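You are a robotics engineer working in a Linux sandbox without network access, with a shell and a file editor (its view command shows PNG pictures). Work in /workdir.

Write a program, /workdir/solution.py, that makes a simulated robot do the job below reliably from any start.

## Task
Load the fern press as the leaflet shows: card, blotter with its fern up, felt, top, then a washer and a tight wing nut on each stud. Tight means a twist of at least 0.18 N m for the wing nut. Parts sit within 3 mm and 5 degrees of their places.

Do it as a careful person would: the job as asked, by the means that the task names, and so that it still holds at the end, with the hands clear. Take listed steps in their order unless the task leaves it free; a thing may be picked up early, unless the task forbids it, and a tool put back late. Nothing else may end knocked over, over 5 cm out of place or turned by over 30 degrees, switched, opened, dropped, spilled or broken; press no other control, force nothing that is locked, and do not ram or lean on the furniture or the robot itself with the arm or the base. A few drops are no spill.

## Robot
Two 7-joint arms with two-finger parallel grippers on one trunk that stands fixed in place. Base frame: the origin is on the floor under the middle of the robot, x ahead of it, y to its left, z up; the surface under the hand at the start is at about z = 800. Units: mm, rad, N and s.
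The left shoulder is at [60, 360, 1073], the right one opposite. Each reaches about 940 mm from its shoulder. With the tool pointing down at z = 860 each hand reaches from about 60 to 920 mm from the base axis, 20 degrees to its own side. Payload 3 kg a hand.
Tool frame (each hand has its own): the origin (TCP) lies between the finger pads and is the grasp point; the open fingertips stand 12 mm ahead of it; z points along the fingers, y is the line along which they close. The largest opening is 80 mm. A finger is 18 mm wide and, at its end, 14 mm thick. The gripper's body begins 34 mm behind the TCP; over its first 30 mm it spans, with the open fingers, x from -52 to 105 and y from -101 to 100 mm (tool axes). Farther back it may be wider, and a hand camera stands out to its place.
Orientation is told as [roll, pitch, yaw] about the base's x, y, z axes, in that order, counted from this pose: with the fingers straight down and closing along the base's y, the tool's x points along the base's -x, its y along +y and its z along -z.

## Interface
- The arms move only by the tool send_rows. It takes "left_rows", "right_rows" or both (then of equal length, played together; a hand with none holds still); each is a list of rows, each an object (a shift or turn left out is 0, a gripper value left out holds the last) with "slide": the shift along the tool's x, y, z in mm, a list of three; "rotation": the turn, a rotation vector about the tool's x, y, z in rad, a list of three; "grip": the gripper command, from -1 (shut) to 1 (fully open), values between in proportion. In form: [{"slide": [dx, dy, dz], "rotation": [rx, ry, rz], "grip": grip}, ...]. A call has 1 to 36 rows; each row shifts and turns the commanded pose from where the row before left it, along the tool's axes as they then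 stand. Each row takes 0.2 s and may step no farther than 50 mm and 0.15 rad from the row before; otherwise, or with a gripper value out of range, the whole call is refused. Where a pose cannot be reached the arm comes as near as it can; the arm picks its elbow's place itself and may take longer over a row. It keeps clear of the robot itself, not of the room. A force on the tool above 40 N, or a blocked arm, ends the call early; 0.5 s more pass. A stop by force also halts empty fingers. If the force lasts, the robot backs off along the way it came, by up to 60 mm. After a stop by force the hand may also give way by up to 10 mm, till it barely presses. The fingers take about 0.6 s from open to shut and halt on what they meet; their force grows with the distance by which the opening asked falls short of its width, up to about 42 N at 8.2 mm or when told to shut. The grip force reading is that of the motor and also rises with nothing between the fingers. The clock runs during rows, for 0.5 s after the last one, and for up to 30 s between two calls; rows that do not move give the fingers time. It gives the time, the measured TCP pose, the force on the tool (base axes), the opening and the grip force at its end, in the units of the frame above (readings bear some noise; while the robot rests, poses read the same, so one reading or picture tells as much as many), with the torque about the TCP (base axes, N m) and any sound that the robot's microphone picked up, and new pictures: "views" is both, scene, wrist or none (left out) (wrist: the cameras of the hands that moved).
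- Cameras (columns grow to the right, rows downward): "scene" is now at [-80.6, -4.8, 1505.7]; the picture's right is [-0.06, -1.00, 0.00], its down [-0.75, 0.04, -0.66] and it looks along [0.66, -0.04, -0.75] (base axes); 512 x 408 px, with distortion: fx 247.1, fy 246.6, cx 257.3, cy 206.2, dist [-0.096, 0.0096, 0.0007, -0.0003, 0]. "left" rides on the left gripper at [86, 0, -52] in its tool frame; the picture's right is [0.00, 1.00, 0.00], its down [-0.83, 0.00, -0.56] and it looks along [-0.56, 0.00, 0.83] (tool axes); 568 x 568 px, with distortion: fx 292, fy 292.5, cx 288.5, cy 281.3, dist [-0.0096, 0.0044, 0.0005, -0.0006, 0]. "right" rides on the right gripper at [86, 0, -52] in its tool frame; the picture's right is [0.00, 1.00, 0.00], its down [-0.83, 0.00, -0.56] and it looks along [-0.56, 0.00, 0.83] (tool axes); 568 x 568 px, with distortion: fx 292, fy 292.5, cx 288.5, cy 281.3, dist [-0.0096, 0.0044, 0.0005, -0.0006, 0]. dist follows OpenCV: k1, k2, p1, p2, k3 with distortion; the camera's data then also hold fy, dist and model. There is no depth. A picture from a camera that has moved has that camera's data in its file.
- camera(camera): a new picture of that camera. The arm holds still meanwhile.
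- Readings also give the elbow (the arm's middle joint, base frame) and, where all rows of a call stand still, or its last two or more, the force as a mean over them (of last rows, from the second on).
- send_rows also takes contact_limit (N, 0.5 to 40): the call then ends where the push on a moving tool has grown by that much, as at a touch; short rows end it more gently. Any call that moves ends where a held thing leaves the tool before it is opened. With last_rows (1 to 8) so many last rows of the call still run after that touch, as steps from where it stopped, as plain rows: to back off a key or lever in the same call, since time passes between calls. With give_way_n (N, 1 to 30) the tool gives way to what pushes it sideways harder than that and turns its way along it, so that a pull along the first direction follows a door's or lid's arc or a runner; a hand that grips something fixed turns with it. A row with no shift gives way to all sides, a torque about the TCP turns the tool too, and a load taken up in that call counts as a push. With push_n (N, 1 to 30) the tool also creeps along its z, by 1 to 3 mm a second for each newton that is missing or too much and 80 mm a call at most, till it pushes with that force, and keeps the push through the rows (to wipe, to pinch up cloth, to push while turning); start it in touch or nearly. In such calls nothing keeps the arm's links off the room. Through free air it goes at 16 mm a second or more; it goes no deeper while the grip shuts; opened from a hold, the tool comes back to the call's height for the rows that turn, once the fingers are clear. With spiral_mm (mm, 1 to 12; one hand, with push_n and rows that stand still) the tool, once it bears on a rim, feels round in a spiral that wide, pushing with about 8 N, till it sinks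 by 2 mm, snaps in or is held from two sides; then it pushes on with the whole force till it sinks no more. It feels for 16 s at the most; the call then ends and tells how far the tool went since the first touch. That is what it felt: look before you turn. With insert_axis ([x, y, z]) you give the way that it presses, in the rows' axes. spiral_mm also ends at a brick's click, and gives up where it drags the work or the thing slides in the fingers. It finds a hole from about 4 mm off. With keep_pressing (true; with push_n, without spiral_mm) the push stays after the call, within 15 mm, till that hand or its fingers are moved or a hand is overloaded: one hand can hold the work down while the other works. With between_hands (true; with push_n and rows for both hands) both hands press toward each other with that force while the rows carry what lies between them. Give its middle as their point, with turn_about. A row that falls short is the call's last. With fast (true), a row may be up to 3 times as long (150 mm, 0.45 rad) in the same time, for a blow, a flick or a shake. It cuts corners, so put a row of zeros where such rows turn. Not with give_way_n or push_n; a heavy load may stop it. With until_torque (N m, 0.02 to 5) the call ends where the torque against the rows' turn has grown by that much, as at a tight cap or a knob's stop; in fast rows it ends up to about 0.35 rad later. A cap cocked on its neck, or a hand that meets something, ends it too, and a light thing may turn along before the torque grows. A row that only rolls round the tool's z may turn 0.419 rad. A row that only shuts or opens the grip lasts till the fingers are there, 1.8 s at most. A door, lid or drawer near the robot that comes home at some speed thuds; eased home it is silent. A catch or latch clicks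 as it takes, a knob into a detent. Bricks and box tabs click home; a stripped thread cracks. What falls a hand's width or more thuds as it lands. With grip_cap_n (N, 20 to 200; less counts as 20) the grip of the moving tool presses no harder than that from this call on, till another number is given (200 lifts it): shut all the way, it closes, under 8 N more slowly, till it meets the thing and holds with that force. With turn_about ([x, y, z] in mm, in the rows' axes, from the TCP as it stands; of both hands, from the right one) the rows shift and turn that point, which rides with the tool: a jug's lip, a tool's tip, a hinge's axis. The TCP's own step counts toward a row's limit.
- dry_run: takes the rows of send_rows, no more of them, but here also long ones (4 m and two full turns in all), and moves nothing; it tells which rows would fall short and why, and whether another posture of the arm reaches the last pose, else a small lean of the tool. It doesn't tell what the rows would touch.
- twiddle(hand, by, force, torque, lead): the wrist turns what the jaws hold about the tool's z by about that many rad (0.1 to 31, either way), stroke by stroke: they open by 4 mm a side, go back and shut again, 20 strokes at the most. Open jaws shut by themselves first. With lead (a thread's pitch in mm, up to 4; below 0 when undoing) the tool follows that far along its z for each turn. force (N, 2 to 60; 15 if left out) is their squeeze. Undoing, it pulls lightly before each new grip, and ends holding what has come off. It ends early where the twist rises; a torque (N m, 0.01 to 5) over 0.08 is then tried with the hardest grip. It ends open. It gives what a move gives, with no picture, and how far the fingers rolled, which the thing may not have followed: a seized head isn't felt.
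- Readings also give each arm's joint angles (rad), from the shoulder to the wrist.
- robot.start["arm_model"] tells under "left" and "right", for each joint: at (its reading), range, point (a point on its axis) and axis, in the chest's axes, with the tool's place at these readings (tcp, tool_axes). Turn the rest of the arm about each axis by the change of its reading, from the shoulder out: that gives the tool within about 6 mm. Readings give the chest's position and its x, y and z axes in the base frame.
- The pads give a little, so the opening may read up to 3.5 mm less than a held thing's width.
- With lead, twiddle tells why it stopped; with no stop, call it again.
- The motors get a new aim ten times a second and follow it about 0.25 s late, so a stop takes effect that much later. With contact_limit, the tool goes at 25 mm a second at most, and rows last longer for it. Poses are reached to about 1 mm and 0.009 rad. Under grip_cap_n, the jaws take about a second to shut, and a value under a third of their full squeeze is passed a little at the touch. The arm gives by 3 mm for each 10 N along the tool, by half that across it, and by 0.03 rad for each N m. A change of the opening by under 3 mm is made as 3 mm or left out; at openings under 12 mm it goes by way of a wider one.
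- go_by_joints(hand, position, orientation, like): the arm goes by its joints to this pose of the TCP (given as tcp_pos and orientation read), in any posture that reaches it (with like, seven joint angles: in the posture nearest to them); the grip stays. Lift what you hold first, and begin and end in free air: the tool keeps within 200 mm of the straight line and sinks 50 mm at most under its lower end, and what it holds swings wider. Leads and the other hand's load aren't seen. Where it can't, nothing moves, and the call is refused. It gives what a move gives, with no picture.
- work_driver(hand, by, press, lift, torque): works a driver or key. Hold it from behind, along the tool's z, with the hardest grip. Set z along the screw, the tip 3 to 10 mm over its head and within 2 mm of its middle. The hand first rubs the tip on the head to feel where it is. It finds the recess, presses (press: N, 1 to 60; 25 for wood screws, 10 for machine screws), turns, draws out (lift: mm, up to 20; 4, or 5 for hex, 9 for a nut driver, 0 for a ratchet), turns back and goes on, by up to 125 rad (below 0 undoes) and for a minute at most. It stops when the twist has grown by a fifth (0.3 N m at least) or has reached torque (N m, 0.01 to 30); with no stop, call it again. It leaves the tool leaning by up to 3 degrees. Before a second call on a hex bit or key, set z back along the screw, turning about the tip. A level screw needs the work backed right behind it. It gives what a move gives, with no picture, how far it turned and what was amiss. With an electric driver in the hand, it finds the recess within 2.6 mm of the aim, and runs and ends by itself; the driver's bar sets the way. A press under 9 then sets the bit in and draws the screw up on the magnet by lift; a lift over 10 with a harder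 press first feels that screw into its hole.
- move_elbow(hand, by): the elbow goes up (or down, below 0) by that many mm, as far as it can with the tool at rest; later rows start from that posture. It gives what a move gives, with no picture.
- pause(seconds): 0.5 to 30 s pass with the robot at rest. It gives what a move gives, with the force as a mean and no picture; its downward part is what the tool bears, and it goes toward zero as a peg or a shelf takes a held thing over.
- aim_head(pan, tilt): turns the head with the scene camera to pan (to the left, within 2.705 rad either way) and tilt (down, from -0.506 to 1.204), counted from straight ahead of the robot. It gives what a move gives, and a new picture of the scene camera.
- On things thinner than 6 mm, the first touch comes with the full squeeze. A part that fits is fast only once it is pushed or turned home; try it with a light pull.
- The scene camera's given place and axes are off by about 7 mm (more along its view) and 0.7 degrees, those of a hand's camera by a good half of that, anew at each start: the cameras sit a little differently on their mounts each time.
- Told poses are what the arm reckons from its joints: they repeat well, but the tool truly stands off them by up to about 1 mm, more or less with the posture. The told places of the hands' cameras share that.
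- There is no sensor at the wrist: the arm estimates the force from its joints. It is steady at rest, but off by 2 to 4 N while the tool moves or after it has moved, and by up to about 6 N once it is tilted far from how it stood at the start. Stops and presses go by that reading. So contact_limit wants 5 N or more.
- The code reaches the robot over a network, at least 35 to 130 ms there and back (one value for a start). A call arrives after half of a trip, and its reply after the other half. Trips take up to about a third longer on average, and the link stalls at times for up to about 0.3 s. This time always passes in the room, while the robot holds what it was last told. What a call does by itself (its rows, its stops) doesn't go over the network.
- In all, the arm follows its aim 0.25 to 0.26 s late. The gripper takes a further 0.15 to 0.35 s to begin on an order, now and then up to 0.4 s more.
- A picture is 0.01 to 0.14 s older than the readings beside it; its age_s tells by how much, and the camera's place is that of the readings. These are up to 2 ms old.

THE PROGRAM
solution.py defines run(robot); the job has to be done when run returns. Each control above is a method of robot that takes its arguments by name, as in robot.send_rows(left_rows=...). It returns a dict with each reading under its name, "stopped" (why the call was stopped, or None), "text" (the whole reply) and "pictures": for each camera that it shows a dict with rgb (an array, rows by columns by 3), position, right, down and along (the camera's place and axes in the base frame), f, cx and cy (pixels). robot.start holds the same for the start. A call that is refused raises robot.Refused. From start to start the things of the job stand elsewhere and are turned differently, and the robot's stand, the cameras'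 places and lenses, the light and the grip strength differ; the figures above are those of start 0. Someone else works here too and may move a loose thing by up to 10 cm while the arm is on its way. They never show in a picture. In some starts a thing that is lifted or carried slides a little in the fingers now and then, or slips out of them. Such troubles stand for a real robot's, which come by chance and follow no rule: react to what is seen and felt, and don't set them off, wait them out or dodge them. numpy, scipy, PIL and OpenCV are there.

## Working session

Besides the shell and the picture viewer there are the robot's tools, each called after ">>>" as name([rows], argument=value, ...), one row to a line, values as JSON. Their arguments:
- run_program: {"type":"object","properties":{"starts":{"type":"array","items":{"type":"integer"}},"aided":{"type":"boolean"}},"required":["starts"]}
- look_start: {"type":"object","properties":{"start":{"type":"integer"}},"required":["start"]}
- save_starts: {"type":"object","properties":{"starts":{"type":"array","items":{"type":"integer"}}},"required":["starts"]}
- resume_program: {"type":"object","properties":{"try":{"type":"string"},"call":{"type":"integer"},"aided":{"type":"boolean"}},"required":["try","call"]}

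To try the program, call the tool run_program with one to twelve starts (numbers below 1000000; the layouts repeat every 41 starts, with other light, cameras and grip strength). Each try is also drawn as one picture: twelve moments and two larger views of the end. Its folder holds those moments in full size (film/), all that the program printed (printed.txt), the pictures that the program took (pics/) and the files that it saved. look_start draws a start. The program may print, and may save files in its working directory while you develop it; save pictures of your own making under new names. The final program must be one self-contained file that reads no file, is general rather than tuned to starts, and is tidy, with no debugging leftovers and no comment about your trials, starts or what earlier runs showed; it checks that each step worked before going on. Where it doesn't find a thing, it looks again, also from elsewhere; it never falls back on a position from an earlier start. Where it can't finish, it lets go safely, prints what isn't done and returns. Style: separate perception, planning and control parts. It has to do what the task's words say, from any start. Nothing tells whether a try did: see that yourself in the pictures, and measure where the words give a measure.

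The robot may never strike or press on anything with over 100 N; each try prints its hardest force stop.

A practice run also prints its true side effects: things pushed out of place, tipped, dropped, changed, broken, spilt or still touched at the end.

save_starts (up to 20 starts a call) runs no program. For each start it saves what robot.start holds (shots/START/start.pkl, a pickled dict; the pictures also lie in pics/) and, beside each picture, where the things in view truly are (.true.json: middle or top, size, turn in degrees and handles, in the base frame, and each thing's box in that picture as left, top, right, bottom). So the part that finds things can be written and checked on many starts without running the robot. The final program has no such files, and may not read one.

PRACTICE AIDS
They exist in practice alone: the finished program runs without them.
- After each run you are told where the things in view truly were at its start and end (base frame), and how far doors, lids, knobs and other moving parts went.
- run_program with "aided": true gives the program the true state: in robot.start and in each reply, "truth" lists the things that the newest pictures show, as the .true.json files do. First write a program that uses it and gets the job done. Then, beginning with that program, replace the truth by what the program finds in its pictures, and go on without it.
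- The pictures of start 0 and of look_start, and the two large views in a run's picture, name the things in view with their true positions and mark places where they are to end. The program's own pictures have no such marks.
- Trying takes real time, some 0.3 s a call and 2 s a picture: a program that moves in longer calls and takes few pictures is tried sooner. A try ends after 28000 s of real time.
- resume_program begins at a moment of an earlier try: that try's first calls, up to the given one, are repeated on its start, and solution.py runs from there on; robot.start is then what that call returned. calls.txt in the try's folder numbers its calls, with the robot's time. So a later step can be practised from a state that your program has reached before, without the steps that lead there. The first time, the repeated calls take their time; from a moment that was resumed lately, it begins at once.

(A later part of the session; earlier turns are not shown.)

```bash
cd /workdir && cat src/a_geometry.py src/b_vision.py
```

```text
"""Load the fern press: card, blotter, felt, top, four washers, four wing nuts.

The file has five parts: geometry, perception, planning, control and the job.
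Lengths are in mm, angles in rad, all in the robot's base frame unless said.
"""
import contextlib
import functools
import itertools

import cv2
import numpy as np
from scipy import ndimage
from scipy.optimize import least_squares
from scipy.spatial.transform import Rotation

# =============================================================================
# Geometry
# =============================================================================

DEG = np.pi / 180
EX, EY, UP = np.eye(3)
TOOL_DOWN = np.diag([-1.0, 1.0, -1.0])      # tool axes with the fingers straight down
TIP = 12.0                                  # fingertips ahead of the TCP


def vec(*values):
    return np.array(values, float)


def unit(v):
    return v / np.maximum(np.linalg.norm(v, axis=-1, keepdims=True), 1e-12)


def wrap(angle, period=2 * np.pi):
    return (angle + period / 2) % period - period / 2


def turn(rotation_vector):
    return cv2.Rodrigues(np.array(rotation_vector, float))[0]


def turn_vector(matrix):
    return Rotation.from_matrix(matrix).as_rotvec()


def heading(angle):
    return vec(np.cos(angle), np.sin(angle), 0)


def bearing(v):
    return np.arctan2(v[1], v[0])


def flat_distance(a, b):
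    return np.hypot(a[0] - b[0], a[1] - b[1])


def swing_vector(a, b):
    """The shortest rotation that takes unit vector a to unit vector b."""
    axis = np.cross(a, b)
    return unit(axis) * np.arctan2(np.linalg.norm(axis), a @ b)


class Pose:
    """A frame: its origin p, and its axes as the columns of R."""

    def __init__(self, p=(0, 0, 0), R=np.eye(3)):
        self.p, self.R = np.array(p, float), np.array(R, float)

    @staticmethod
    def level(p, yaw):
        return Pose(p, turn(UP * yaw))

    def __call__(self, points):
        return np.asarray(points, float) @ self.R.T + self.p

    def __matmul__(self, other):
        return Pose(self(other.p), self.R @ other.R)

    def local(self, points):
        return (np.asarray(points, float) - self.p) @ self.R

    def inverse(self):
        return Pose(-self.p @ self.R, self.R.T)

    def at(self, x, y, z):
        """The same axes at a point given in this frame."""
        return Pose(self((x, y, z)), self.R)

    def shifted(self, shift):
        return Pose(self.p + shift, self.R)

    def at_height(self, z):
        return Pose((self.p[0], self.p[1], z), self.R)

    def turned(self, rotation_vector, about=None):
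        """Turned by a base-frame rotation about a point (its origin if none)."""
        about = self.p if about is None else about
        matrix = turn(rotation_vector)
        return Pose(about + matrix @ (self.p - about), matrix @ self.R)

    @property
    def yaw(self):
        return bearing(self.R[:, 0])

    @property
    def tilt(self):
        return np.arccos(np.clip(self.R[2, 2], -1, 1))


def tool_axes(yaw, lean=0.0, toward=0.0):
    """Fingers down and turned by yaw; then the wrist leans toward a bearing."""
    return turn(np.cross(UP, heading(toward)) * lean) @ turn(UP * yaw) @ TOOL_DOWN


def swing_and_yaw(axes):
    """Splits tool axes into the lean (a rotation vector) and the yaw before it."""
    swing = swing_vector(-UP, axes[:, 2])
    return swing, bearing((turn(-swing) @ axes @ TOOL_DOWN)[:, 0])


class Box:
    """A block given by its x, y and z ranges in a frame."""

    def __init__(self, frame, *ranges):
        low, high = np.sort(ranges, 1).T
        self.pose, self.half = frame.at(*(low + high) / 2), (high - low) / 2

    def distance(self, points):
        """Below zero inside."""
        beyond = np.abs(self.pose.local(points)) - self.half
        return np.linalg.norm(np.maximum(beyond, 0), axis=-1) + np.minimum(beyond.max(-1), 0)

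    def blocks(self, eye, points):
        """Whether it stands between the eye and each point."""
        origin = self.pose.local(eye)
        sight = self.pose.local(points) - origin + 1e-9
        first, second = (-self.half - origin) / sight, (self.half - origin) / sight
        enter, leave = np.minimum(first, second).max(-1), np.maximum(first, second).min(-1)
        return np.maximum(enter, 0) < np.minimum(leave, 1)

    def edge_points(self, spacing):
        points = []
        for axis in range(3):
            ticks = [(-h, h) for h in self.half]
            ticks[axis] = np.linspace(-1, 1, int(2 * self.half[axis] / spacing) + 2) * self.half[axis]
            points.append(np.stack(np.meshgrid(*ticks), -1).reshape(-1, 3))
        return self.pose(np.vstack(points))


def rectangle(half_x, half_y, x=0.0, y=0.0):
    return np.array([(-1, -1), (1, -1), (1, 1), (-1, 1)]) * (half_x, half_y) + (x, y)


def patch(half_x, half_y, z=0.0, count=9):
    """A level grid of points."""
    ticks = np.linspace(-1, 1, count)
    return np.array([(x * half_x, y * half_y, z) for x in ticks for y in ticks])


# =============================================================================
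# Perception: fitting edge models to pictures
# =============================================================================

class Shape:
    """Points on the edges of a solid, each with its tangent and its two faces' normals."""

    def __init__(self, *parts):
        self.rows = np.vstack([getattr(part, "rows", part) for part in parts])
        self.points = self.rows[:, :3]
        self.distance = None            # from points to the solid, for shapes that hide their own edges

    @staticmethod
    def edge(a, b, normal, other, spacing, smooth=False):
        """A smooth edge shows only where it is the outline."""
        a, b = np.asarray(a, float), np.asarray(b, float)
        count = max(1, round(np.linalg.norm(b - a) / spacing))
        return np.array([np.r_[a + (b - a) * (i + 0.5) / count, unit(b - a), normal, other, smooth]
                         for i in range(count)])

    @staticmethod
    def prism(corners, low, high, spacing, foot=True, smooth=False):
        """An upright prism on a counter-clockwise polygon; without foot, its top rim alone."""
        flat = np.c_[corners, np.zeros(len(corners))]
        sides = unit(np.cross(np.roll(flat, -1, 0) - flat, UP))
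        edges = []
        for a, b, side, before in zip(flat, np.roll(flat, -1, 0), sides, np.roll(sides, 1, 0)):
            edges.append(Shape.edge(a + UP * high, b + UP * high, UP, side, spacing))
            if foot:
                edges.append(Shape.edge(a + UP * low, b + UP * low, -UP, side, spacing))
                edges.append(Shape.edge(a + UP * low, a + UP * high, side, before, spacing, smooth))
        return Shape(*edges)

    @staticmethod
    def ring(radius, height, count=16, at=(0, 0), face=UP):
        spokes = [heading(angle) for angle in np.arange(count) * 2 * np.pi / count]
        return Shape([np.r_[vec(*at, height) + radius * spoke, np.cross(UP, spoke), face, spoke, 0]
                      for spoke in spokes])

    @staticmethod
    def barrel(radius, low, high, spacing, at=(0, 0), count=48):
        half = np.pi / count
        return Shape(*[Shape.edge(vec(*at, low) + radius * heading(angle),
                                  vec(*at, high) + radius * heading(angle),
                                  heading(angle - half), heading(angle + half), spacing, True)
                       for angle in np.arange(count) * 2 * half])

    def mapped(self, matrix):
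        """The shape turned or mirrored."""
        return Shape(np.c_[(self.rows[:, :12].reshape(-1, 3) @ matrix.T).reshape(-1, 12), self.rows[:, 12]])

    def seen_from(self, eye, pose):
        """The points that face the eye and their tangents, in the base frame."""
        sight = pose.local(eye) - self.points
        first = np.sum(sight * self.rows[:, 6:9], 1) > 0
        second = np.sum(sight * self.rows[:, 9:12], 1) > 0
        rows = self.rows[np.where(self.rows[:, 12] > 0, first ^ second, first | second)]
        if self.distance:
            rays = unit(pose.local(eye) - rows[:, :3]) * np.arange(1.0, 24, 1.5)[:, None, None]
            rows = rows[self.distance(rows[:, :3] + rays).min(0) > -0.3]
        return pose(rows[:, :3]), rows[:, 3:6] @ pose.R.T


class Body:
    """A pose to be fitted. Slack tells how far it may be off along and about its own axes."""

    def __init__(self, shape, pose, slack=(0,) * 6, in_front=False):
        self.shape, self.pose, self.slack = shape, pose, np.array(slack, float)
        self.expected, self.in_front = pose, in_front
        self.match = 0.0                # share of its visible edges found in the pictures

    def offset(self):
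        return np.r_[self.expected.local(self.pose.p), turn_vector(self.expected.R.T @ self.pose.R)]


SIGHT, LENS = vec(-0.561, 0, 0.828), vec(86, 0, -52)        # of a hand camera, in the tool frame


class Camera:
    """What is learnt about one camera: how it sits on its mount, and its colour cast."""

    def __init__(self):
        self.mount = Body(None, Pose(), (5, 5, 5, 0.012, 0.012, 0.012))
        self.gains = np.ones(3)


class View:
    """One picture with its geometry. Screens are the boxes known to block the sight."""

    BINS = 12

    def __init__(self, picture, camera, tool=None, opening=0.0, screens=()):
        u, _, v = np.linalg.svd(np.c_[picture["right"], picture["down"], picture["along"]])
        self.told = Pose(tool(LENS) if tool else picture["position"], u @ v)
        self.camera, self.tool, self.opening, self.screens = camera, tool, opening, list(screens)
        self.focus = vec(picture["f"], picture.get("fy", picture["f"]))
        self.centre = vec(picture["cx"], picture["cy"])
        self.distortion = np.array(picture.get("dist", np.zeros(5)), float)
        rgb = cv2.GaussianBlur(np.asarray(picture["rgb"], np.float32), (0, 0), 0.7)
        self.rgb = rgb * np.float32(120 / max(rgb.mean(), 1))
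        self.clear = np.zeros(rgb.shape[:2], np.uint8)
        self.mask_own_hand()

    def mask_own_hand(self):
        self.clear[4:-4, 4:-4] = 1
        if self.tool is None:
            return
        for side in (-1, 1):
            for section in FINGER_SECTIONS:
                points = [(x, side * (self.opening / 2 + y), z) for x in (-10, 10) for y, z in section]
                outline = cv2.convexHull(self.project(self.tool(points)).round().astype(np.int32))
                cv2.fillConvexPoly(self.clear, outline, 0)
        self.clear[int(self.project(self.tool((20, 0, -33)))[1]):] = 0

    @property
    def pose(self):
        return self.told @ self.camera.mount.pose

    def project(self, points):
        x, y, z = np.moveaxis(self.pose.local(points), -1, 0)
        z = np.maximum(z, 0.5 * np.hypot(x, y) + 1e-6)
        x, y = x / z, y / z
        k1, k2, p1, p2, k3 = self.distortion
        square = x * x + y * y
        scale = 1 + square * (k1 + square * (k2 + square * k3)) + 2 * (p1 * y + p2 * x)
        return np.stack([x * scale + p2 * square, y * scale + p1 * square], -1) * self.focus + self.centre

    def rays(self, pixels):
        plain = (np.reshape(pixels, (-1, 1, 2)) - self.centre) / self.focus
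        plain = cv2.undistortPoints(plain, np.eye(3), self.distortion).reshape(-1, 2)
        return unit(np.c_[plain, np.ones(len(plain))] @ self.pose.R.T)

    def on_level(self, pixels, z):
        rays = self.rays(pixels)
        return self.pose.p + rays * ((z - self.pose.p[2]) / np.minimum(rays[:, 2:], -1e-3))

    def scale_at(self, point):
        """Pixels for each mm at that point."""
        return self.focus[0] / np.linalg.norm(point - self.pose.p)

    def index(self, pixels):
        rows, columns = self.clear.shape
        return (np.clip(pixels[..., 1] + 0.5, 0, rows - 1).astype(int),
                np.clip(pixels[..., 0] + 0.5, 0, columns - 1).astype(int))

    def shows(self, points):
        shown = self.clear[self.index(self.project(points))] > 0
        for box in self.screens:
            shown &= ~box.blocks(self.pose.p, points)
        return shown

    def sample(self, pixels, image=None):
        pixels = np.asarray(pixels, np.float32)
        return cv2.remap(self.rgb if image is None else image, pixels[..., 0], pixels[..., 1],
                         cv2.INTER_CUBIC, borderMode=cv2.BORDER_REPLICATE)

    def tints(self, points=None):
        """Redness and yellowness (logs of R/G and G/B) of the picture, or of the points in view."""
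        rgb = self.rgb if points is None else self.rgb[self.index(self.project(points[self.shows(points)]))]
        return -np.diff(np.log(rgb * self.camera.gains + 6), axis=-1)

    def edge_map(self, spread, masked=True):
        """For each direction and pixel, how clearly an edge runs there, within spread pixels."""
        dx, dy = (cv2.Scharr(self.rgb, -1, *order) / 32 for order in ((1, 0), (0, 1)))
        xx, xy, yy = (dx * dx).sum(2), (dx * dy).sum(2), (dy * dy).sum(2)
        strength, direction = np.sqrt(np.hypot(yy - xx, 2 * xy)), np.arctan2(-2 * xy, yy - xx)
        disc = cv2.getStructuringElement(cv2.MORPH_ELLIPSE, (2 * spread + 1,) * 2)
        maps = []
        for angle in np.arange(self.BINS, dtype=np.float32) * 2 * np.pi / self.BINS:
            along = strength / (strength + 6) * np.maximum(np.cos(direction - angle), 0) ** 3
            maps.append(cv2.GaussianBlur(cv2.dilate(along, disc), (0, 0), 0.4 + 0.4 * spread))
        return np.where(self.clear | (not masked), maps, np.float32(0.25))

    def bins(self, points, tangents):
        """Which of the edge map's directions each tangent has in the picture."""
        along = self.project(points + tangents) - self.project(points)
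        return np.round(np.arctan2(along[..., 1], along[..., 0]) / np.pi * self.BINS).astype(int) % self.BINS

    def edges_near(self, points, tangents, reach):
        """Across each model edge: the normal, the distance to a picture edge, and its clearness."""
        pixels = self.project(points)
        along = unit(self.project(points + 0.05 * tangents) - pixels)
        normals = along[:, ::-1] * (-1, 1)
        steps = np.arange(-np.ceil(4 * reach) - 3, np.ceil(4 * reach) + 4) / 2
        line = pixels[:, None] + normals[:, None] * steps[:, None]
        colours = sum(self.sample(line + along[:, None] * aside) for aside in (-1, 0, 1)) / 3
        slope = np.linalg.norm(colours[:, 2:] - colours[:, :-2], axis=2)
        before, middle, after, steps = slope[:, :-2], slope[:, 1:-1], slope[:, 2:], steps[2:-2]
        clearness = middle / (middle + 10) * ((middle > before) & (middle >= after) & (middle > 3))
        best = np.arange(len(points)), np.argmax(clearness * np.exp(-0.5 * (steps / reach) ** 2), 1)
        bend = np.minimum(before[best] - 2 * middle[best] + after[best], -1e-6)
        fine = np.clip((before[best] - after[best]) / bend, -1, 1) / 4
        return normals, steps[best[1]] + fine, clearness[best]


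def adjust(pairs, reaches=(3, 2, 1.5, 1, 1), mounts=()):
    """Moves the bodies of (view, body) pairs, and camera mounts, till model and pictures agree."""
    free = list(dict.fromkeys([body for _, body in pairs] + list(mounts)))
    place = {body: slice(6 * i, 6 * i + 6) for i, body in enumerate(free)}
    slack = np.concatenate([body.slack for body in free])
    for reach in reaches:
        matrix = np.eye(len(slack))
        pull = -np.concatenate([body.offset() for body in free]) / np.maximum(slack, 1e-6)
        hits = {body: [] for body in free}
        for view, body in pairs:
            eye = view.pose
            points, tangents = body.shape.seen_from(eye.p, body.pose)
            shown = view.shows(points) | body.in_front
            if shown.sum() < 4:
                continue
            points = points[shown]
            normals, misses, clearness = view.edges_near(points, tangents[shown], reach)
            moved = view.project(points[:, None] + 0.01 * np.eye(3)) - view.project(points)[:, None]
            rates = np.sum(moved * normals[:, None], 2) / 0.01
            jacobian = np.zeros((len(points), len(slack)))
            turns = np.cross(points - body.pose.p, rates)
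            jacobian[:, place[body]] = np.c_[rates @ body.expected.R, turns @ body.expected.R]
            if view.camera.mount in place:
                turns = np.cross(points - eye.p, rates)
                jacobian[:, place[view.camera.mount]] = -np.c_[rates @ eye.R, turns @ eye.R]
            jacobian *= slack
            weights = clearness / ((0.45 * reach) ** 2 + misses ** 2 * (1 + (misses / reach) ** 2))
            matrix += jacobian.T @ (jacobian * weights[:, None])
            pull += jacobian.T @ (weights * misses)
            hits[body].extend((np.abs(misses) < 1.0) & (clearness > 0.3))
        step = slack * np.linalg.solve(matrix, pull)
        for body in free:
            shift, twist = step[place[body]].reshape(2, 3) @ body.expected.R.T
            body.pose = body.pose.turned(twist).shifted(shift)
            body.match = np.sum(hits[body]) / max(len(hits[body]), 12)


def scan(view, shape, pose, radius, turns=(0.0,), count=3):
    """The poses that suit the picture best among shifts and turns of this one in its xy plane."""
    spread = 1 if radius * view.scale_at(pose.p) < 60 or len(turns) == 1 else 2
    step = 1.6 * spread / view.scale_at(pose.p)
    ticks = np.arange(-np.ceil(radius / step), np.ceil(radius / step) + 1) * step
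    shifts = np.array([(x, y, 0) for x in ticks for y in ticks if np.hypot(x, y) < radius + step])
    shifts, axis = shifts @ pose.R.T, pose.R[:, 2]
    edge_map, scores = view.edge_map(spread), []
    for angle in turns:
        points, tangents = shape.seen_from(view.pose.p, pose.turned(axis * angle))
        shown = view.shows(points)
        if radius < 30 and shown.sum() > 12:
            points, tangents = points[shown], tangents[shown]
        every = max(1, len(points) // 50)
        points = points[::every] + shifts[:, None]
        scores.append(edge_map[(view.bins(points, tangents[::every]), *view.index(view.project(points)))].mean(1))
    angles, scores = np.take(turns, np.argmax(scores, 0)), np.max(scores, 0)
    poses = []
    while len(poses) < count and scores.max() > 0:
        best = np.argmax(scores)
        poses.append(pose.turned(axis * angles[best]).shifted(shifts[best]))
        scores[np.linalg.norm(shifts - shifts[best], axis=1) < 3 * step] = 0
    return poses


def fit(views, shape, poses, slack, in_front=False):
    """Fits the shape from each of the poses; the bodies come best first."""
    bodies = [Body(shape, pose, slack, in_front) for pose in poses]
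    for body in bodies:
        adjust([(view, body) for view in views])
    return sorted(bodies, key=lambda body: -body.match)


def best(bodies):
    return max(bodies, key=lambda body: body.match)
```

```bash
cd /workdir && cat src/c_parts.py src/c_xnuts.py src/d_kin.py
```

```text
# =============================================================================
# Perception: the things of this job
# =============================================================================

TABLE_GUESS = 800.0
MAT_HALF, MAT_THICKNESS = (149.7, 309.6), 9.3
PRESS_HALF, BASE_THICKNESS, TOP_THICKNESS = 75.0, 16.1, 12.0
STUDS, STUD_RADIUS, STUD_HEIGHT = rectangle(60, 60), 3.0, 58.2
STUD_NUMBERS = frozenset(range(len(STUDS)))
HANDLE_HALF, HANDLE_HEIGHT, SPACER_HEIGHT = (50, 11.5), 20.0, 14.0
SHEET_HALF, SHEET_CUT = 70.0, 27.0
SHEETS = {"card": 4.0, "blotter": 4.0, "felt": 6.0}             # thickness, in loading order
WASHER_RADIUS, WASHER_THICKNESS, RAIL_HEIGHT = 10.0, 2.0, 8.0

# Where the board's fittings hold the parts, in the frame of the mat's top; the search begins there.
BASE_PLACE, TOP_PLACE = (45, 0, 0), (50, 215, SPACER_HEIGHT)
SLOTS = [(x, -215, 0) for x in (115, 60, 5)]
RAIL_PLACES = [(-100, y, RAIL_HEIGHT) for y in (75, 25, -25, -75)]

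# Sections through a finger as (distance outward from its pad, tool z).
FINGER_SECTIONS = (((-1.5, 10), (15.5, 10), (15.5, -8), (-1.5, -8)),
                   ((8, -7), (16, -7), (28, -23), (28, -34), (16, -34)))

LEVEL_SLACK = (6, 6, 0, 0, 0, 0.08)
LOOSE_SLACK = (6, 6, 4, 0, 0, 0.08)
FREE_SLACK = (8, 8, 8, 0.15, 0.15, 0.1)


def finger_shape(opening):
    edges = []
    for side in (-1, 1):
        for line in (((9.5, -5), (9.5, 7)), ((14.5, -5), (14.5, 7)), ((2, 9.1), (8, 9.1)),
                     ((10, 9.1), (13, 9.1))):
            ends = [(8.8, side * (opening / 2 + y), z) for y, z in line]
            edges.append(Shape.edge(*ends, EX, EX, 1.0))
    return Shape(*edges)


def stud_shape(low, at=(0, 0)):
    return Shape(Shape.barrel(STUD_RADIUS - 0.15, low, STUD_HEIGHT - 1, (STUD_HEIGHT - low) / 7, at),
                 Shape.ring(2.1, STUD_HEIGHT, 10, at))


MAT = Shape.prism(rectangle(*MAT_HALF), 0, 0, 15, foot=False)
BASE = Shape(Shape.prism(rectangle(74.7, 74.7), 0, BASE_THICKNESS, 8, foot=False),
             *[stud_shape(BASE_THICKNESS + 6, at) for at in STUDS])
TOP = Shape(Shape.prism(rectangle(PRESS_HALF, PRESS_HALF), 0, TOP_THICKNESS, 9),
            *[Shape.ring(3.4, TOP_THICKNESS, 12, at) for at in STUDS])
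SHEET_OUTLINE = np.array([turn(UP * quarter * np.pi / 2)[:2, :2] @ (SHEET_HALF, side * (SHEET_HALF - SHEET_CUT))
                          for quarter in range(4) for side in (-1, 1)])
SHEET_SHAPES = {name: Shape.prism(SHEET_OUTLINE, -thickness / 2, thickness / 2, 7)
                for name, thickness in SHEETS.items()}
WASHER = Shape(Shape.ring(WASHER_RADIUS, WASHER_THICKNESS, 28), Shape.ring(WASHER_RADIUS, 0, 28, face=-UP),
               Shape.ring(-3.45, WASHER_THICKNESS, 16), Shape.ring(-3.45, 0, 8, face=-UP))


def level_picture(view, image, frame, half_x, half_y, step):
    """The image as seen from straight above the frame's level, rows along x and columns along y."""
    x, y = np.meshgrid(np.arange(-half_x, half_x + 1, step), np.arange(-half_y, half_y + 1, step),
                       indexing="ij")
    points = frame(np.stack([x, y, 0 * x], -1))
    return view.sample(view.project(points), np.float32(image)), points


def find_board(view):
    """The mat, roughly: a rectangle that is cooler in colour than the wood around it."""
    middle = Pose((550, 0, TABLE_GUESS + MAT_THICKNESS))
    warmth, points = level_picture(view, view.tints().sum(-1), middle, 560, 800, 4)
    wood = np.median(warmth[len(warmth) // 3:-len(warmth) // 4])
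    warm = np.tanh((warmth - wood + 0.22) / 0.08)
    ticks = np.arange(-100, 101) * 4.0
    grid = np.stack(np.meshgrid(ticks, ticks, [0], indexing="ij"), -1)[:, :, 0]
    best, board = 0.45, None
    for yaw in np.arange(-44, 45, 2) * DEG:
        outside = (np.abs(Pose.level((0, 0, 0), yaw).local(grid)[..., :2]) - MAT_HALF).max(-1)
        kernel = outside * np.exp(-0.5 * (outside / 20) ** 2)
        scores = cv2.filter2D(warm, -1, kernel / np.abs(kernel).sum(), borderType=cv2.BORDER_CONSTANT)
        if scores.max() > best:
            best, board = scores.max(), Pose.level(points.reshape(-1, 3)[scores.argmax()], yaw)
    return board


def seat_camera(views):
    """A first estimate of a hand camera's mount, from where it sees its own fingers."""
    mount, view = views[0].camera.mount, views[0]
    mount.pose = Pose()
    points, tangents = finger_shape(view.opening).seen_from(view.pose.p, view.tool)
    shifts = np.array(list(itertools.product(np.arange(-14, 14.1, 0.6), repeat=2)))
    shifts = np.vstack([np.c_[shifts, np.full(len(shifts), z)] for z in np.arange(-19, 19.1, 0.8)])
    steady = np.mean([each.edge_map(1, masked=False) for each in views], 0)
    pixels = view.project(points - (shifts @ view.pose.R.T)[:, None])
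    scores = steady[(view.bins(points, tangents), *view.index(pixels))]
    mount.pose = Pose(shifts[np.argmax(scores.mean(1))])


def locate(views, shape, pose, radius, spin=0.0, slack=LEVEL_SLACK):
    """The best fit of a shape within a level distance and turn of the pose."""
    size = np.linalg.norm(shape.points[:, :2], axis=1).max()
    steps = int(np.ceil(spin * size * views[0].scale_at(pose.p) / 5))
    turns = np.linspace(-spin, spin, 2 * steps + 1)
    return fit(views, shape, [pose] + scan(views[0], shape, pose, radius, turns), slack)[0]


def calibrate(views, base_guess):
    """Finds a hand camera's mount from several views of the press base; returns the base."""
    seat_camera(views)
    mount = views[0].camera.mount
    marks = []
    for view in views:
        view.mask_own_hand()
        seen = locate([view], BASE, base_guess, 48, 5 * DEG, (6, 6, 4, 0.01, 0.01, 0.08))
        if seen.match > 0.6:
            base_guess = Pose.level(seen.pose.p, seen.pose.yaw)
            marks.append((view, view.project(seen.pose(BASE.points[::40]))))
    if len(marks) < 3:
        return None
    fingers = views[0].tool(finger_shape(views[0].opening).points)
    finger_marks = views[0].project(fingers)

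    def place(x):
        mount.pose = Pose(x[:3], turn(x[3:6] / 200))
        return base_guess.shifted(x[6:9]).turned(UP * x[9] / 200)

    def misses(x):
        points = place(x)(BASE.points[::40])
        return np.concatenate([view.project(points) - pixels for view, pixels in marks]
                              + [views[0].project(fingers) - finger_marks]).ravel()

    solution = least_squares(misses, np.r_[mount.pose.p, np.zeros(7)], loss="soft_l1").x
    return Body(BASE, place(solution), LOOSE_SLACK)


def refine_calibration(views, bodies):
    """Adjusts the mounts and the bodies together, to the fingers and the bodies' edges."""
    fingers = [(view, Body(finger_shape(view.opening), view.tool, (0.1, 0.1, 0.1, 0, 0, 0), True))
               for view in views]
    adjust(fingers + [(view, body) for view in views for body in bodies], (2.5, 2, 1.5, 1.5, 1, 1, 1),
           [view.camera.mount for view in views])


MAT_TINT = vec(-0.14, 0.02)


def balance_colours(views, board):
    """Sets a camera's gains so that the mat takes its usual colour."""
    views[0].camera.gains = np.ones(3)
    bare = board(patch(12, 280, count=15) - 60 * EX)
    red, yellow = np.median(np.vstack([view.tints(bare) for view in views]), 0) - MAT_TINT
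    views[0].camera.gains = np.exp([-red, 0, yellow])


def slot_pose(board, slot):
    """A sheet upright in a slot: its x points up and its z at the robot."""
    return board.at(*slot) @ Pose(UP * SHEET_HALF, np.c_[UP, EY, -EX])


def find_racked_sheet(views, name, expected):
    """A sheet stands loosely in its slot, so it may lean either way."""
    foot = expected((-SHEET_HALF, 0, 0))
    leans = [expected.turned(expected.R[:, 1] * lean * DEG, foot) for lean in (-4, -2, 0, 2, 4)]
    poses = [scan(views[0], SHEET_SHAPES[name], lean, 6, count=1)[0] for lean in leans]
    return fit(views, SHEET_SHAPES[name], poses, (1.5, 5, 2, 0.02, 0.03, 0.005))[0]


def find_laid_sheet(view, name, deck):
    """A sheet lies flat between the studs, or hangs with one side on two of them."""
    half = SHEETS[name] / 2
    rim, seat = Shape.prism(SHEET_OUTLINE, 0, half, 7, foot=False), deck.at(0, 0, half)
    flat = locate([view], rim, seat, 6, 0, (6, 6, 3, 0, 0, 0.08))
    flat.pose = Pose(view.on_level(view.project(flat.pose.p), seat.p[2])[0], flat.pose.R)
    sides = [heading(deck.yaw + quarter * np.pi / 2) for quarter in range(4)]
    hung = [locate([view], rim, seat.turned(np.cross(side, UP) * slope * DEG, deck.p - side * SHEET_HALF),
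                   14, 0, (6, 6, 2, 0.04, 0.04, 0.08))
            for side in sides for slope in (7, 11, 15, 19) if flat.match < 0.8]
    return max([flat] + hung, key=lambda body: body.match + 0.1 * (body is flat))


def face_tints(view, sheet):
    return view.tints(sheet(patch(45, 45, count=21)))


def shows_fern(view, sheet):
    red, yellow = face_tints(view, sheet).T
    return len(red) > 0 and np.mean(yellow - 2 * red - np.percentile(yellow - 2 * red, 25) > 0.25) > 0.05


def find_strayed_top(view, last, floor):
    """The top, once it was moved or has fallen: it lies level at some height, or leans on something."""
    level = Pose.level(last.at_height(floor).p, last.yaw)
    poses = [level.shifted(UP * lift) for lift in (7, 30, STUD_HEIGHT)]
    poses += [level.shifted(UP * 25).turned(heading(k * np.pi / 4) * 18 * DEG) for k in range(8)]
    return best(locate([view], TOP, pose, 110, 40 * DEG, FREE_SLACK) for pose in poses)


def washer_spots(view, area):
    """Places over an area (a flat box) where something like a washer shows, flat or leaning."""
    middle, lean = Pose(view.on_level(view.centre, area.pose.p[2])[0] + UP * 3), Pose(R=turn(EX * 30 * DEG))
    poses = scan(view, WASHER, middle, 200, count=12)
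    poses += [pose @ lean for pose in scan(view, WASHER.mapped(lean.R), middle, 160, np.arange(8) * np.pi / 4, 12)]
    bodies = fit([view], WASHER, poses, (3, 3, 3, 0.2, 0.2, 0))
    return [body.pose.p for body in bodies
            if body.match * shown_share([view], body) > 0.65 and area.distance(body.pose.p) < 15]


def shown_share(views, body):
    """Falls from 1 toward 0 once most of a body is hidden."""
    return min(1, np.mean([view.shows(body.pose(body.shape.points)) for view in views]) / 0.6)


def fit_washer(views, near):
    """A washer's pose from views on several sides; mostly it lies flat, but it may lean on something."""
    bodies = [best(locate(views, WASHER, Pose(near - UP * lower), 12, 0, (4, 4, 2, 0, 0, 0)) for lower in (0, 3, -3))]
    if bodies[0].match < 0.75:
        leans = [turn(heading(toward * DEG) * tilt * DEG) for tilt in (10, 28, 48, 70) for toward in range(0, 360, 30)]
        ticks = np.arange(-15, 15.1, 1.2)
        grid = near + np.stack(np.meshgrid(ticks, ticks, ticks[4:-4]), -1).reshape(-1, 3)
        scores = np.zeros((len(leans), len(grid)))
        for view in views:
            edge_map, shifts = view.edge_map(1), view.project(grid[:, None]) - view.project(near)
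            for score, axes in zip(scores, leans):
                points, tangents = (rows[::2] for rows in WASHER.seen_from(view.pose.p, Pose(near, axes)))
                score += edge_map[(view.bins(points, tangents), *view.index(view.project(points) + shifts))].mean(1)
        poses = [Pose(grid[scores[k].argmax()], leans[k]) for k in np.argsort(-scores.max(1))[:8]]
        bodies += fit(views, WASHER, poses, (3, 3, 3, 0.3, 0.3, 0))
    for body in bodies:
        body.match *= shown_share(views, body)
    return best(bodies)


def fit_stud(views, low, expected):
    """The free end of a stud: first in each view alone, then in all of them."""
    shape = stud_shape(low)
    seen = [locate([view], shape, expected, 9, 0, (3, 3, 0, 0, 0, 0)).pose.p for view in views]
    guesses = [Pose((a + b) / 2) for a, b in itertools.combinations_with_replacement(seen, 2)]
    return fit(views, shape, guesses, (3, 3, 2, 0, 0, 0))[0]


def find_held(view, shape, held, slides):
    """A small part between the fingers; it may have slid along them or tipped about their line."""
    rest = view.tool @ held
    poses = [rest.at(0, 0, -slid).turned(rest.R[:, 1] * tip) for slid in slides for tip in (0, -0.5, 0.5)]
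    bodies = fit([view], shape, poses, (0.5, 0.5, 0.5, 0.01, 0.1, 0.1), True)
    return max(bodies, key=lambda body: body.match + 0.12 * (body.expected is poses[0]))


def press_shape(stack_height, covered):
    """The base with as much of its studs as stands out, and with the top once that is on."""
    low = stack_height - TOP_THICKNESS if covered else 0
    rim = Shape.prism(rectangle(74.8, 74.8), low, stack_height if covered else BASE_THICKNESS, 8, foot=False)
    return Shape(rim, *[stud_shape(stack_height + 4, at) for at in STUDS])


BOSS_RADIUS, BOSS_HEIGHT, WING_THICKNESS, PITCH = 7.0, 9.0, 3.0, 1.0
WING = np.array([(6, 2), (12, 4), (17, 11), (16, 18), (11, 19), (6, 10)], float)


def nut_shape():
    """A wing nut: its origin under the boss, z along its bore and x along its wings."""
    wing = Shape.prism(WING, -WING_THICKNESS / 2, WING_THICKNESS / 2, 2.0, smooth=True).rows
    wing = Shape(wing[(wing[:, 0] > BOSS_RADIUS) | (wing[:, 1] > BOSS_HEIGHT)])
    wings = [wing.mapped(np.c_[side * EX, UP, EY]) for side in (-1, 1)]
    return Shape(*wings, Shape.barrel(BOSS_RADIUS, 0, BOSS_HEIGHT, 2.0),
                 Shape.ring(BOSS_RADIUS, BOSS_HEIGHT, 22), Shape.ring(BOSS_RADIUS, 0, 22, face=-UP))


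def nut_distance(points):
    """How far points in a nut's frame are outside it, roughly; below zero inside."""
    x, y, z = np.moveaxis(points, -1, 0)
    boss = np.maximum(np.hypot(x, y) - BOSS_RADIUS, np.abs(z - BOSS_HEIGHT / 2) - BOSS_HEIGHT / 2)
    wing = np.abs(y) - WING_THICKNESS / 2
    for corner, along in zip(WING, unit(np.roll(WING, -1, 0) - WING)):
        wing = np.maximum(wing, (np.abs(x) - corner[0]) * along[1] - (z - corner[1]) * along[0])
    return np.minimum(boss, wing)


NUT = nut_shape()
NUT.distance = nut_distance
NUT_POINTS = np.array(list(itertools.product(np.arange(-15, 16, 2.5), (-5.5, 0, 5.5), np.arange(1, 19, 2.3))))
NUT_POINTS = NUT_POINTS[nut_distance(NUT_POINTS) < -0.3]
NUT_MIDDLE = NUT_POINTS.mean(0)


def brass_map(view, glare=False):
    """From 0 to 1, how much each pixel looks like brass: yellow without wood's red, or glaring."""
    red, yellow = np.moveaxis(view.tints(), -1, 0)
    brass = (yellow - 1.5 * np.abs(red) - 0.26) / 0.2
    if glare:
        green = view.rgb[..., 1] + 6
        ground = cv2.morphologyEx(cv2.GaussianBlur(green, (0, 0), 1), cv2.MORPH_OPEN, np.ones((27, 27)))
        brass = np.maximum(brass, (green / ground - 1.25) / 0.15 * (red < 0.15) * (green > 150))
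    return np.float32(np.clip(brass, 0, 1) * (red > -0.15))


def brass_spots(view, area):
    """Places over an area (a flat box) where a nut's worth of brass shows."""
    brass, points = level_picture(view, brass_map(view) * view.clear, area.pose.at(0, 0, BOSS_RADIUS),
                                  *area.half[:2], 1.5)
    amount = cv2.GaussianBlur(brass, (0, 0), 7)
    spots = points[(amount == ndimage.maximum_filter(amount, 17)) & (amount > 0.08)]
    return spots[view.shows(spots)]


def fit_nut(views, near):
    """A nut's pose from views on several sides: first by its outlines, then by its edges."""
    ticks = np.arange(-32, 33.0)
    grid = near + np.stack(np.meshgrid(ticks, ticks, ticks, indexing="ij"), -1)
    filled = np.mean([cv2.GaussianBlur(brass_map(view, True), (0, 0), 1)[view.index(view.project(grid))]
                      for view in views], 0) ** 2

    def fill(points):
        cells = np.clip(np.round(points - grid[0, 0, 0]), 0, len(ticks) - 1).astype(int)
        return filled[tuple(np.moveaxis(cells, -1, 0))].mean(-1)

    middle = near
    for _ in range(5):
        weights = filled ** 3 * (np.linalg.norm(grid - middle, axis=-1) < 20) + 1e-12
        middle = np.average(grid.reshape(-1, 3), 0, weights.ravel())
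    turns = Rotation.random(3000, random_state=0).as_matrix()
    clouds = (NUT_POINTS - NUT_MIDDLE) @ turns.transpose(0, 2, 1) + middle
    likely = np.argsort(-fill(clouds))[:150]
    shifts = np.array(list(itertools.product(np.arange(-3, 3.1, 1.5), repeat=3)))
    scores = fill(clouds[likely, None] + shifts[:, None])
    poses = []
    for k in np.argsort(-scores.max(1)):
        pose = Pose(middle + shifts[scores[k].argmax()], turns[likely[k]]).at(*-NUT_MIDDLE)
        if len(poses) < 8 and all(abs(pose.R[:, 0] @ old.R[:, 0]) + pose.R[:, 2] @ old.R[:, 2] < 1.93
                                  for old in poses):
            poses.append(pose)
    for view in views:
        poses += scan(view, NUT, Pose(middle - NUT_MIDDLE), 8, np.arange(0, 180, 10) * DEG, 1)
    slack = (3, 3, 3, 0.2, 0.2, 0.2)
    bodies = fit(views, NUT, poses, slack)
    for _ in range(2):
        nearby = [bodies[0].pose.turned(0.15 * axis).shifted(np.roll(axis, 1)) for axis in (*np.eye(3), *-np.eye(3))]
        bodies = fit(views, NUT, [body.pose for body in bodies[:3]] + nearby, slack)
    bodies[0].match *= min(1, fill(bodies[0].pose(NUT_POINTS)) / 0.45)
    return bodies[0]


# =============================================================================
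# Planning
# =============================================================================

class ArmModel:
    """Kinematics of one arm, to foresee what it reaches and how its wrist must roll."""

    def __init__(self, start, name):
        model = start["arm_model"][name]
        chest = Pose(start["chest position"], np.transpose(start["chest axes"]))
        self.rest = np.array(model["at"])
        self.low, self.high = np.transpose(model["range"])
        self.points = chest(model["point"])
        self.axes = unit(np.array(model["axis"]) @ chest.R.T)
        self.tool = chest @ Pose(model["tcp"], np.transpose(model["tool_axes"]))
        self.shoulder = self.points[0]
        self.other_shoulder = chest(np.multiply(model["point"][0], (1, -1, 1)))
        self.sense = np.sign(self.axes[0][2])       # of the first joint about the vertical

    def forward(self, joints):
        """The tool's pose and the Jacobian (m and rad) at these joint angles."""
        R, p = np.eye(3), np.zeros(3)
        points, axes = [], []
        for point, axis, angle in zip(self.points, self.axes, joints - self.rest):
            points.append(R @ point + p)
            axes.append(R @ axis)
            R = R @ turn(axis * angle)
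            p = points[-1] - R @ point
        tool = Pose(p, R) @ self.tool
        return tool, np.vstack([np.cross(axes, tool.p - points).T / 1000, np.transpose(axes)])

    def solve(self, pose):
        """Elbow-up joint angles for a pose, and the room (rad) left to the nearest limit."""
        side = bearing(pose.p - self.shoulder)
        roll = self.sense * (side - swing_and_yaw(pose.R)[1])
        joints = vec(self.sense * side, 0, 0, 2.2, 0, 0.9, roll)
        for _ in range(40):
            tool, jacobian = self.forward(joints)
            error = np.r_[(pose.p - tool.p) / 1000, turn_vector(pose.R @ tool.R.T)]
            if np.abs(error).max() < 5e-4:
                break
            inverse = jacobian.T @ np.linalg.inv(jacobian @ jacobian.T + 2e-4 * np.eye(6))
            inward = np.clip(joints, self.low + 0.35, self.high - 0.35) - joints
            inward[6] = 0
            step = inverse @ error + 0.5 * (inward - inverse @ jacobian @ inward)
            joints = joints + step / max(1, np.abs(step).max() / 0.35)
        else:
            return joints, -1.0
        middle = (self.low[6] + self.high[6]) / 2
        joints[6] = middle + wrap(joints[6] - middle)
        stretch = joints[3] - 0.6                   # the elbow is straight near 0.47
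        apart = flat_distance(pose(hand_points(40)).T, self.other_shoulder).min()
        return joints, min(np.min(joints - self.low), np.min(self.high - joints), stretch, (apart - 122) / 300)

    def room(self, pose):
        return self.solve(pose)[1]

    def roll_offset(self, pose):
        """How far the pose's yaw is from the one that has the last joint in mid range."""
        return self.sense * ((self.low[6] + self.high[6]) / 2 - self.solve(pose)[0][6])

    def unwound_yaw(self, pose, roll=None):
        """The pose's yaw, counted so that the last joint stays within its range."""
        roll = self.solve(pose)[0][6] if roll is None else roll
        expected = bearing(pose.p - self.shoulder) - self.sense * roll
        return expected + wrap(swing_and_yaw(pose.R)[1] - expected)
```

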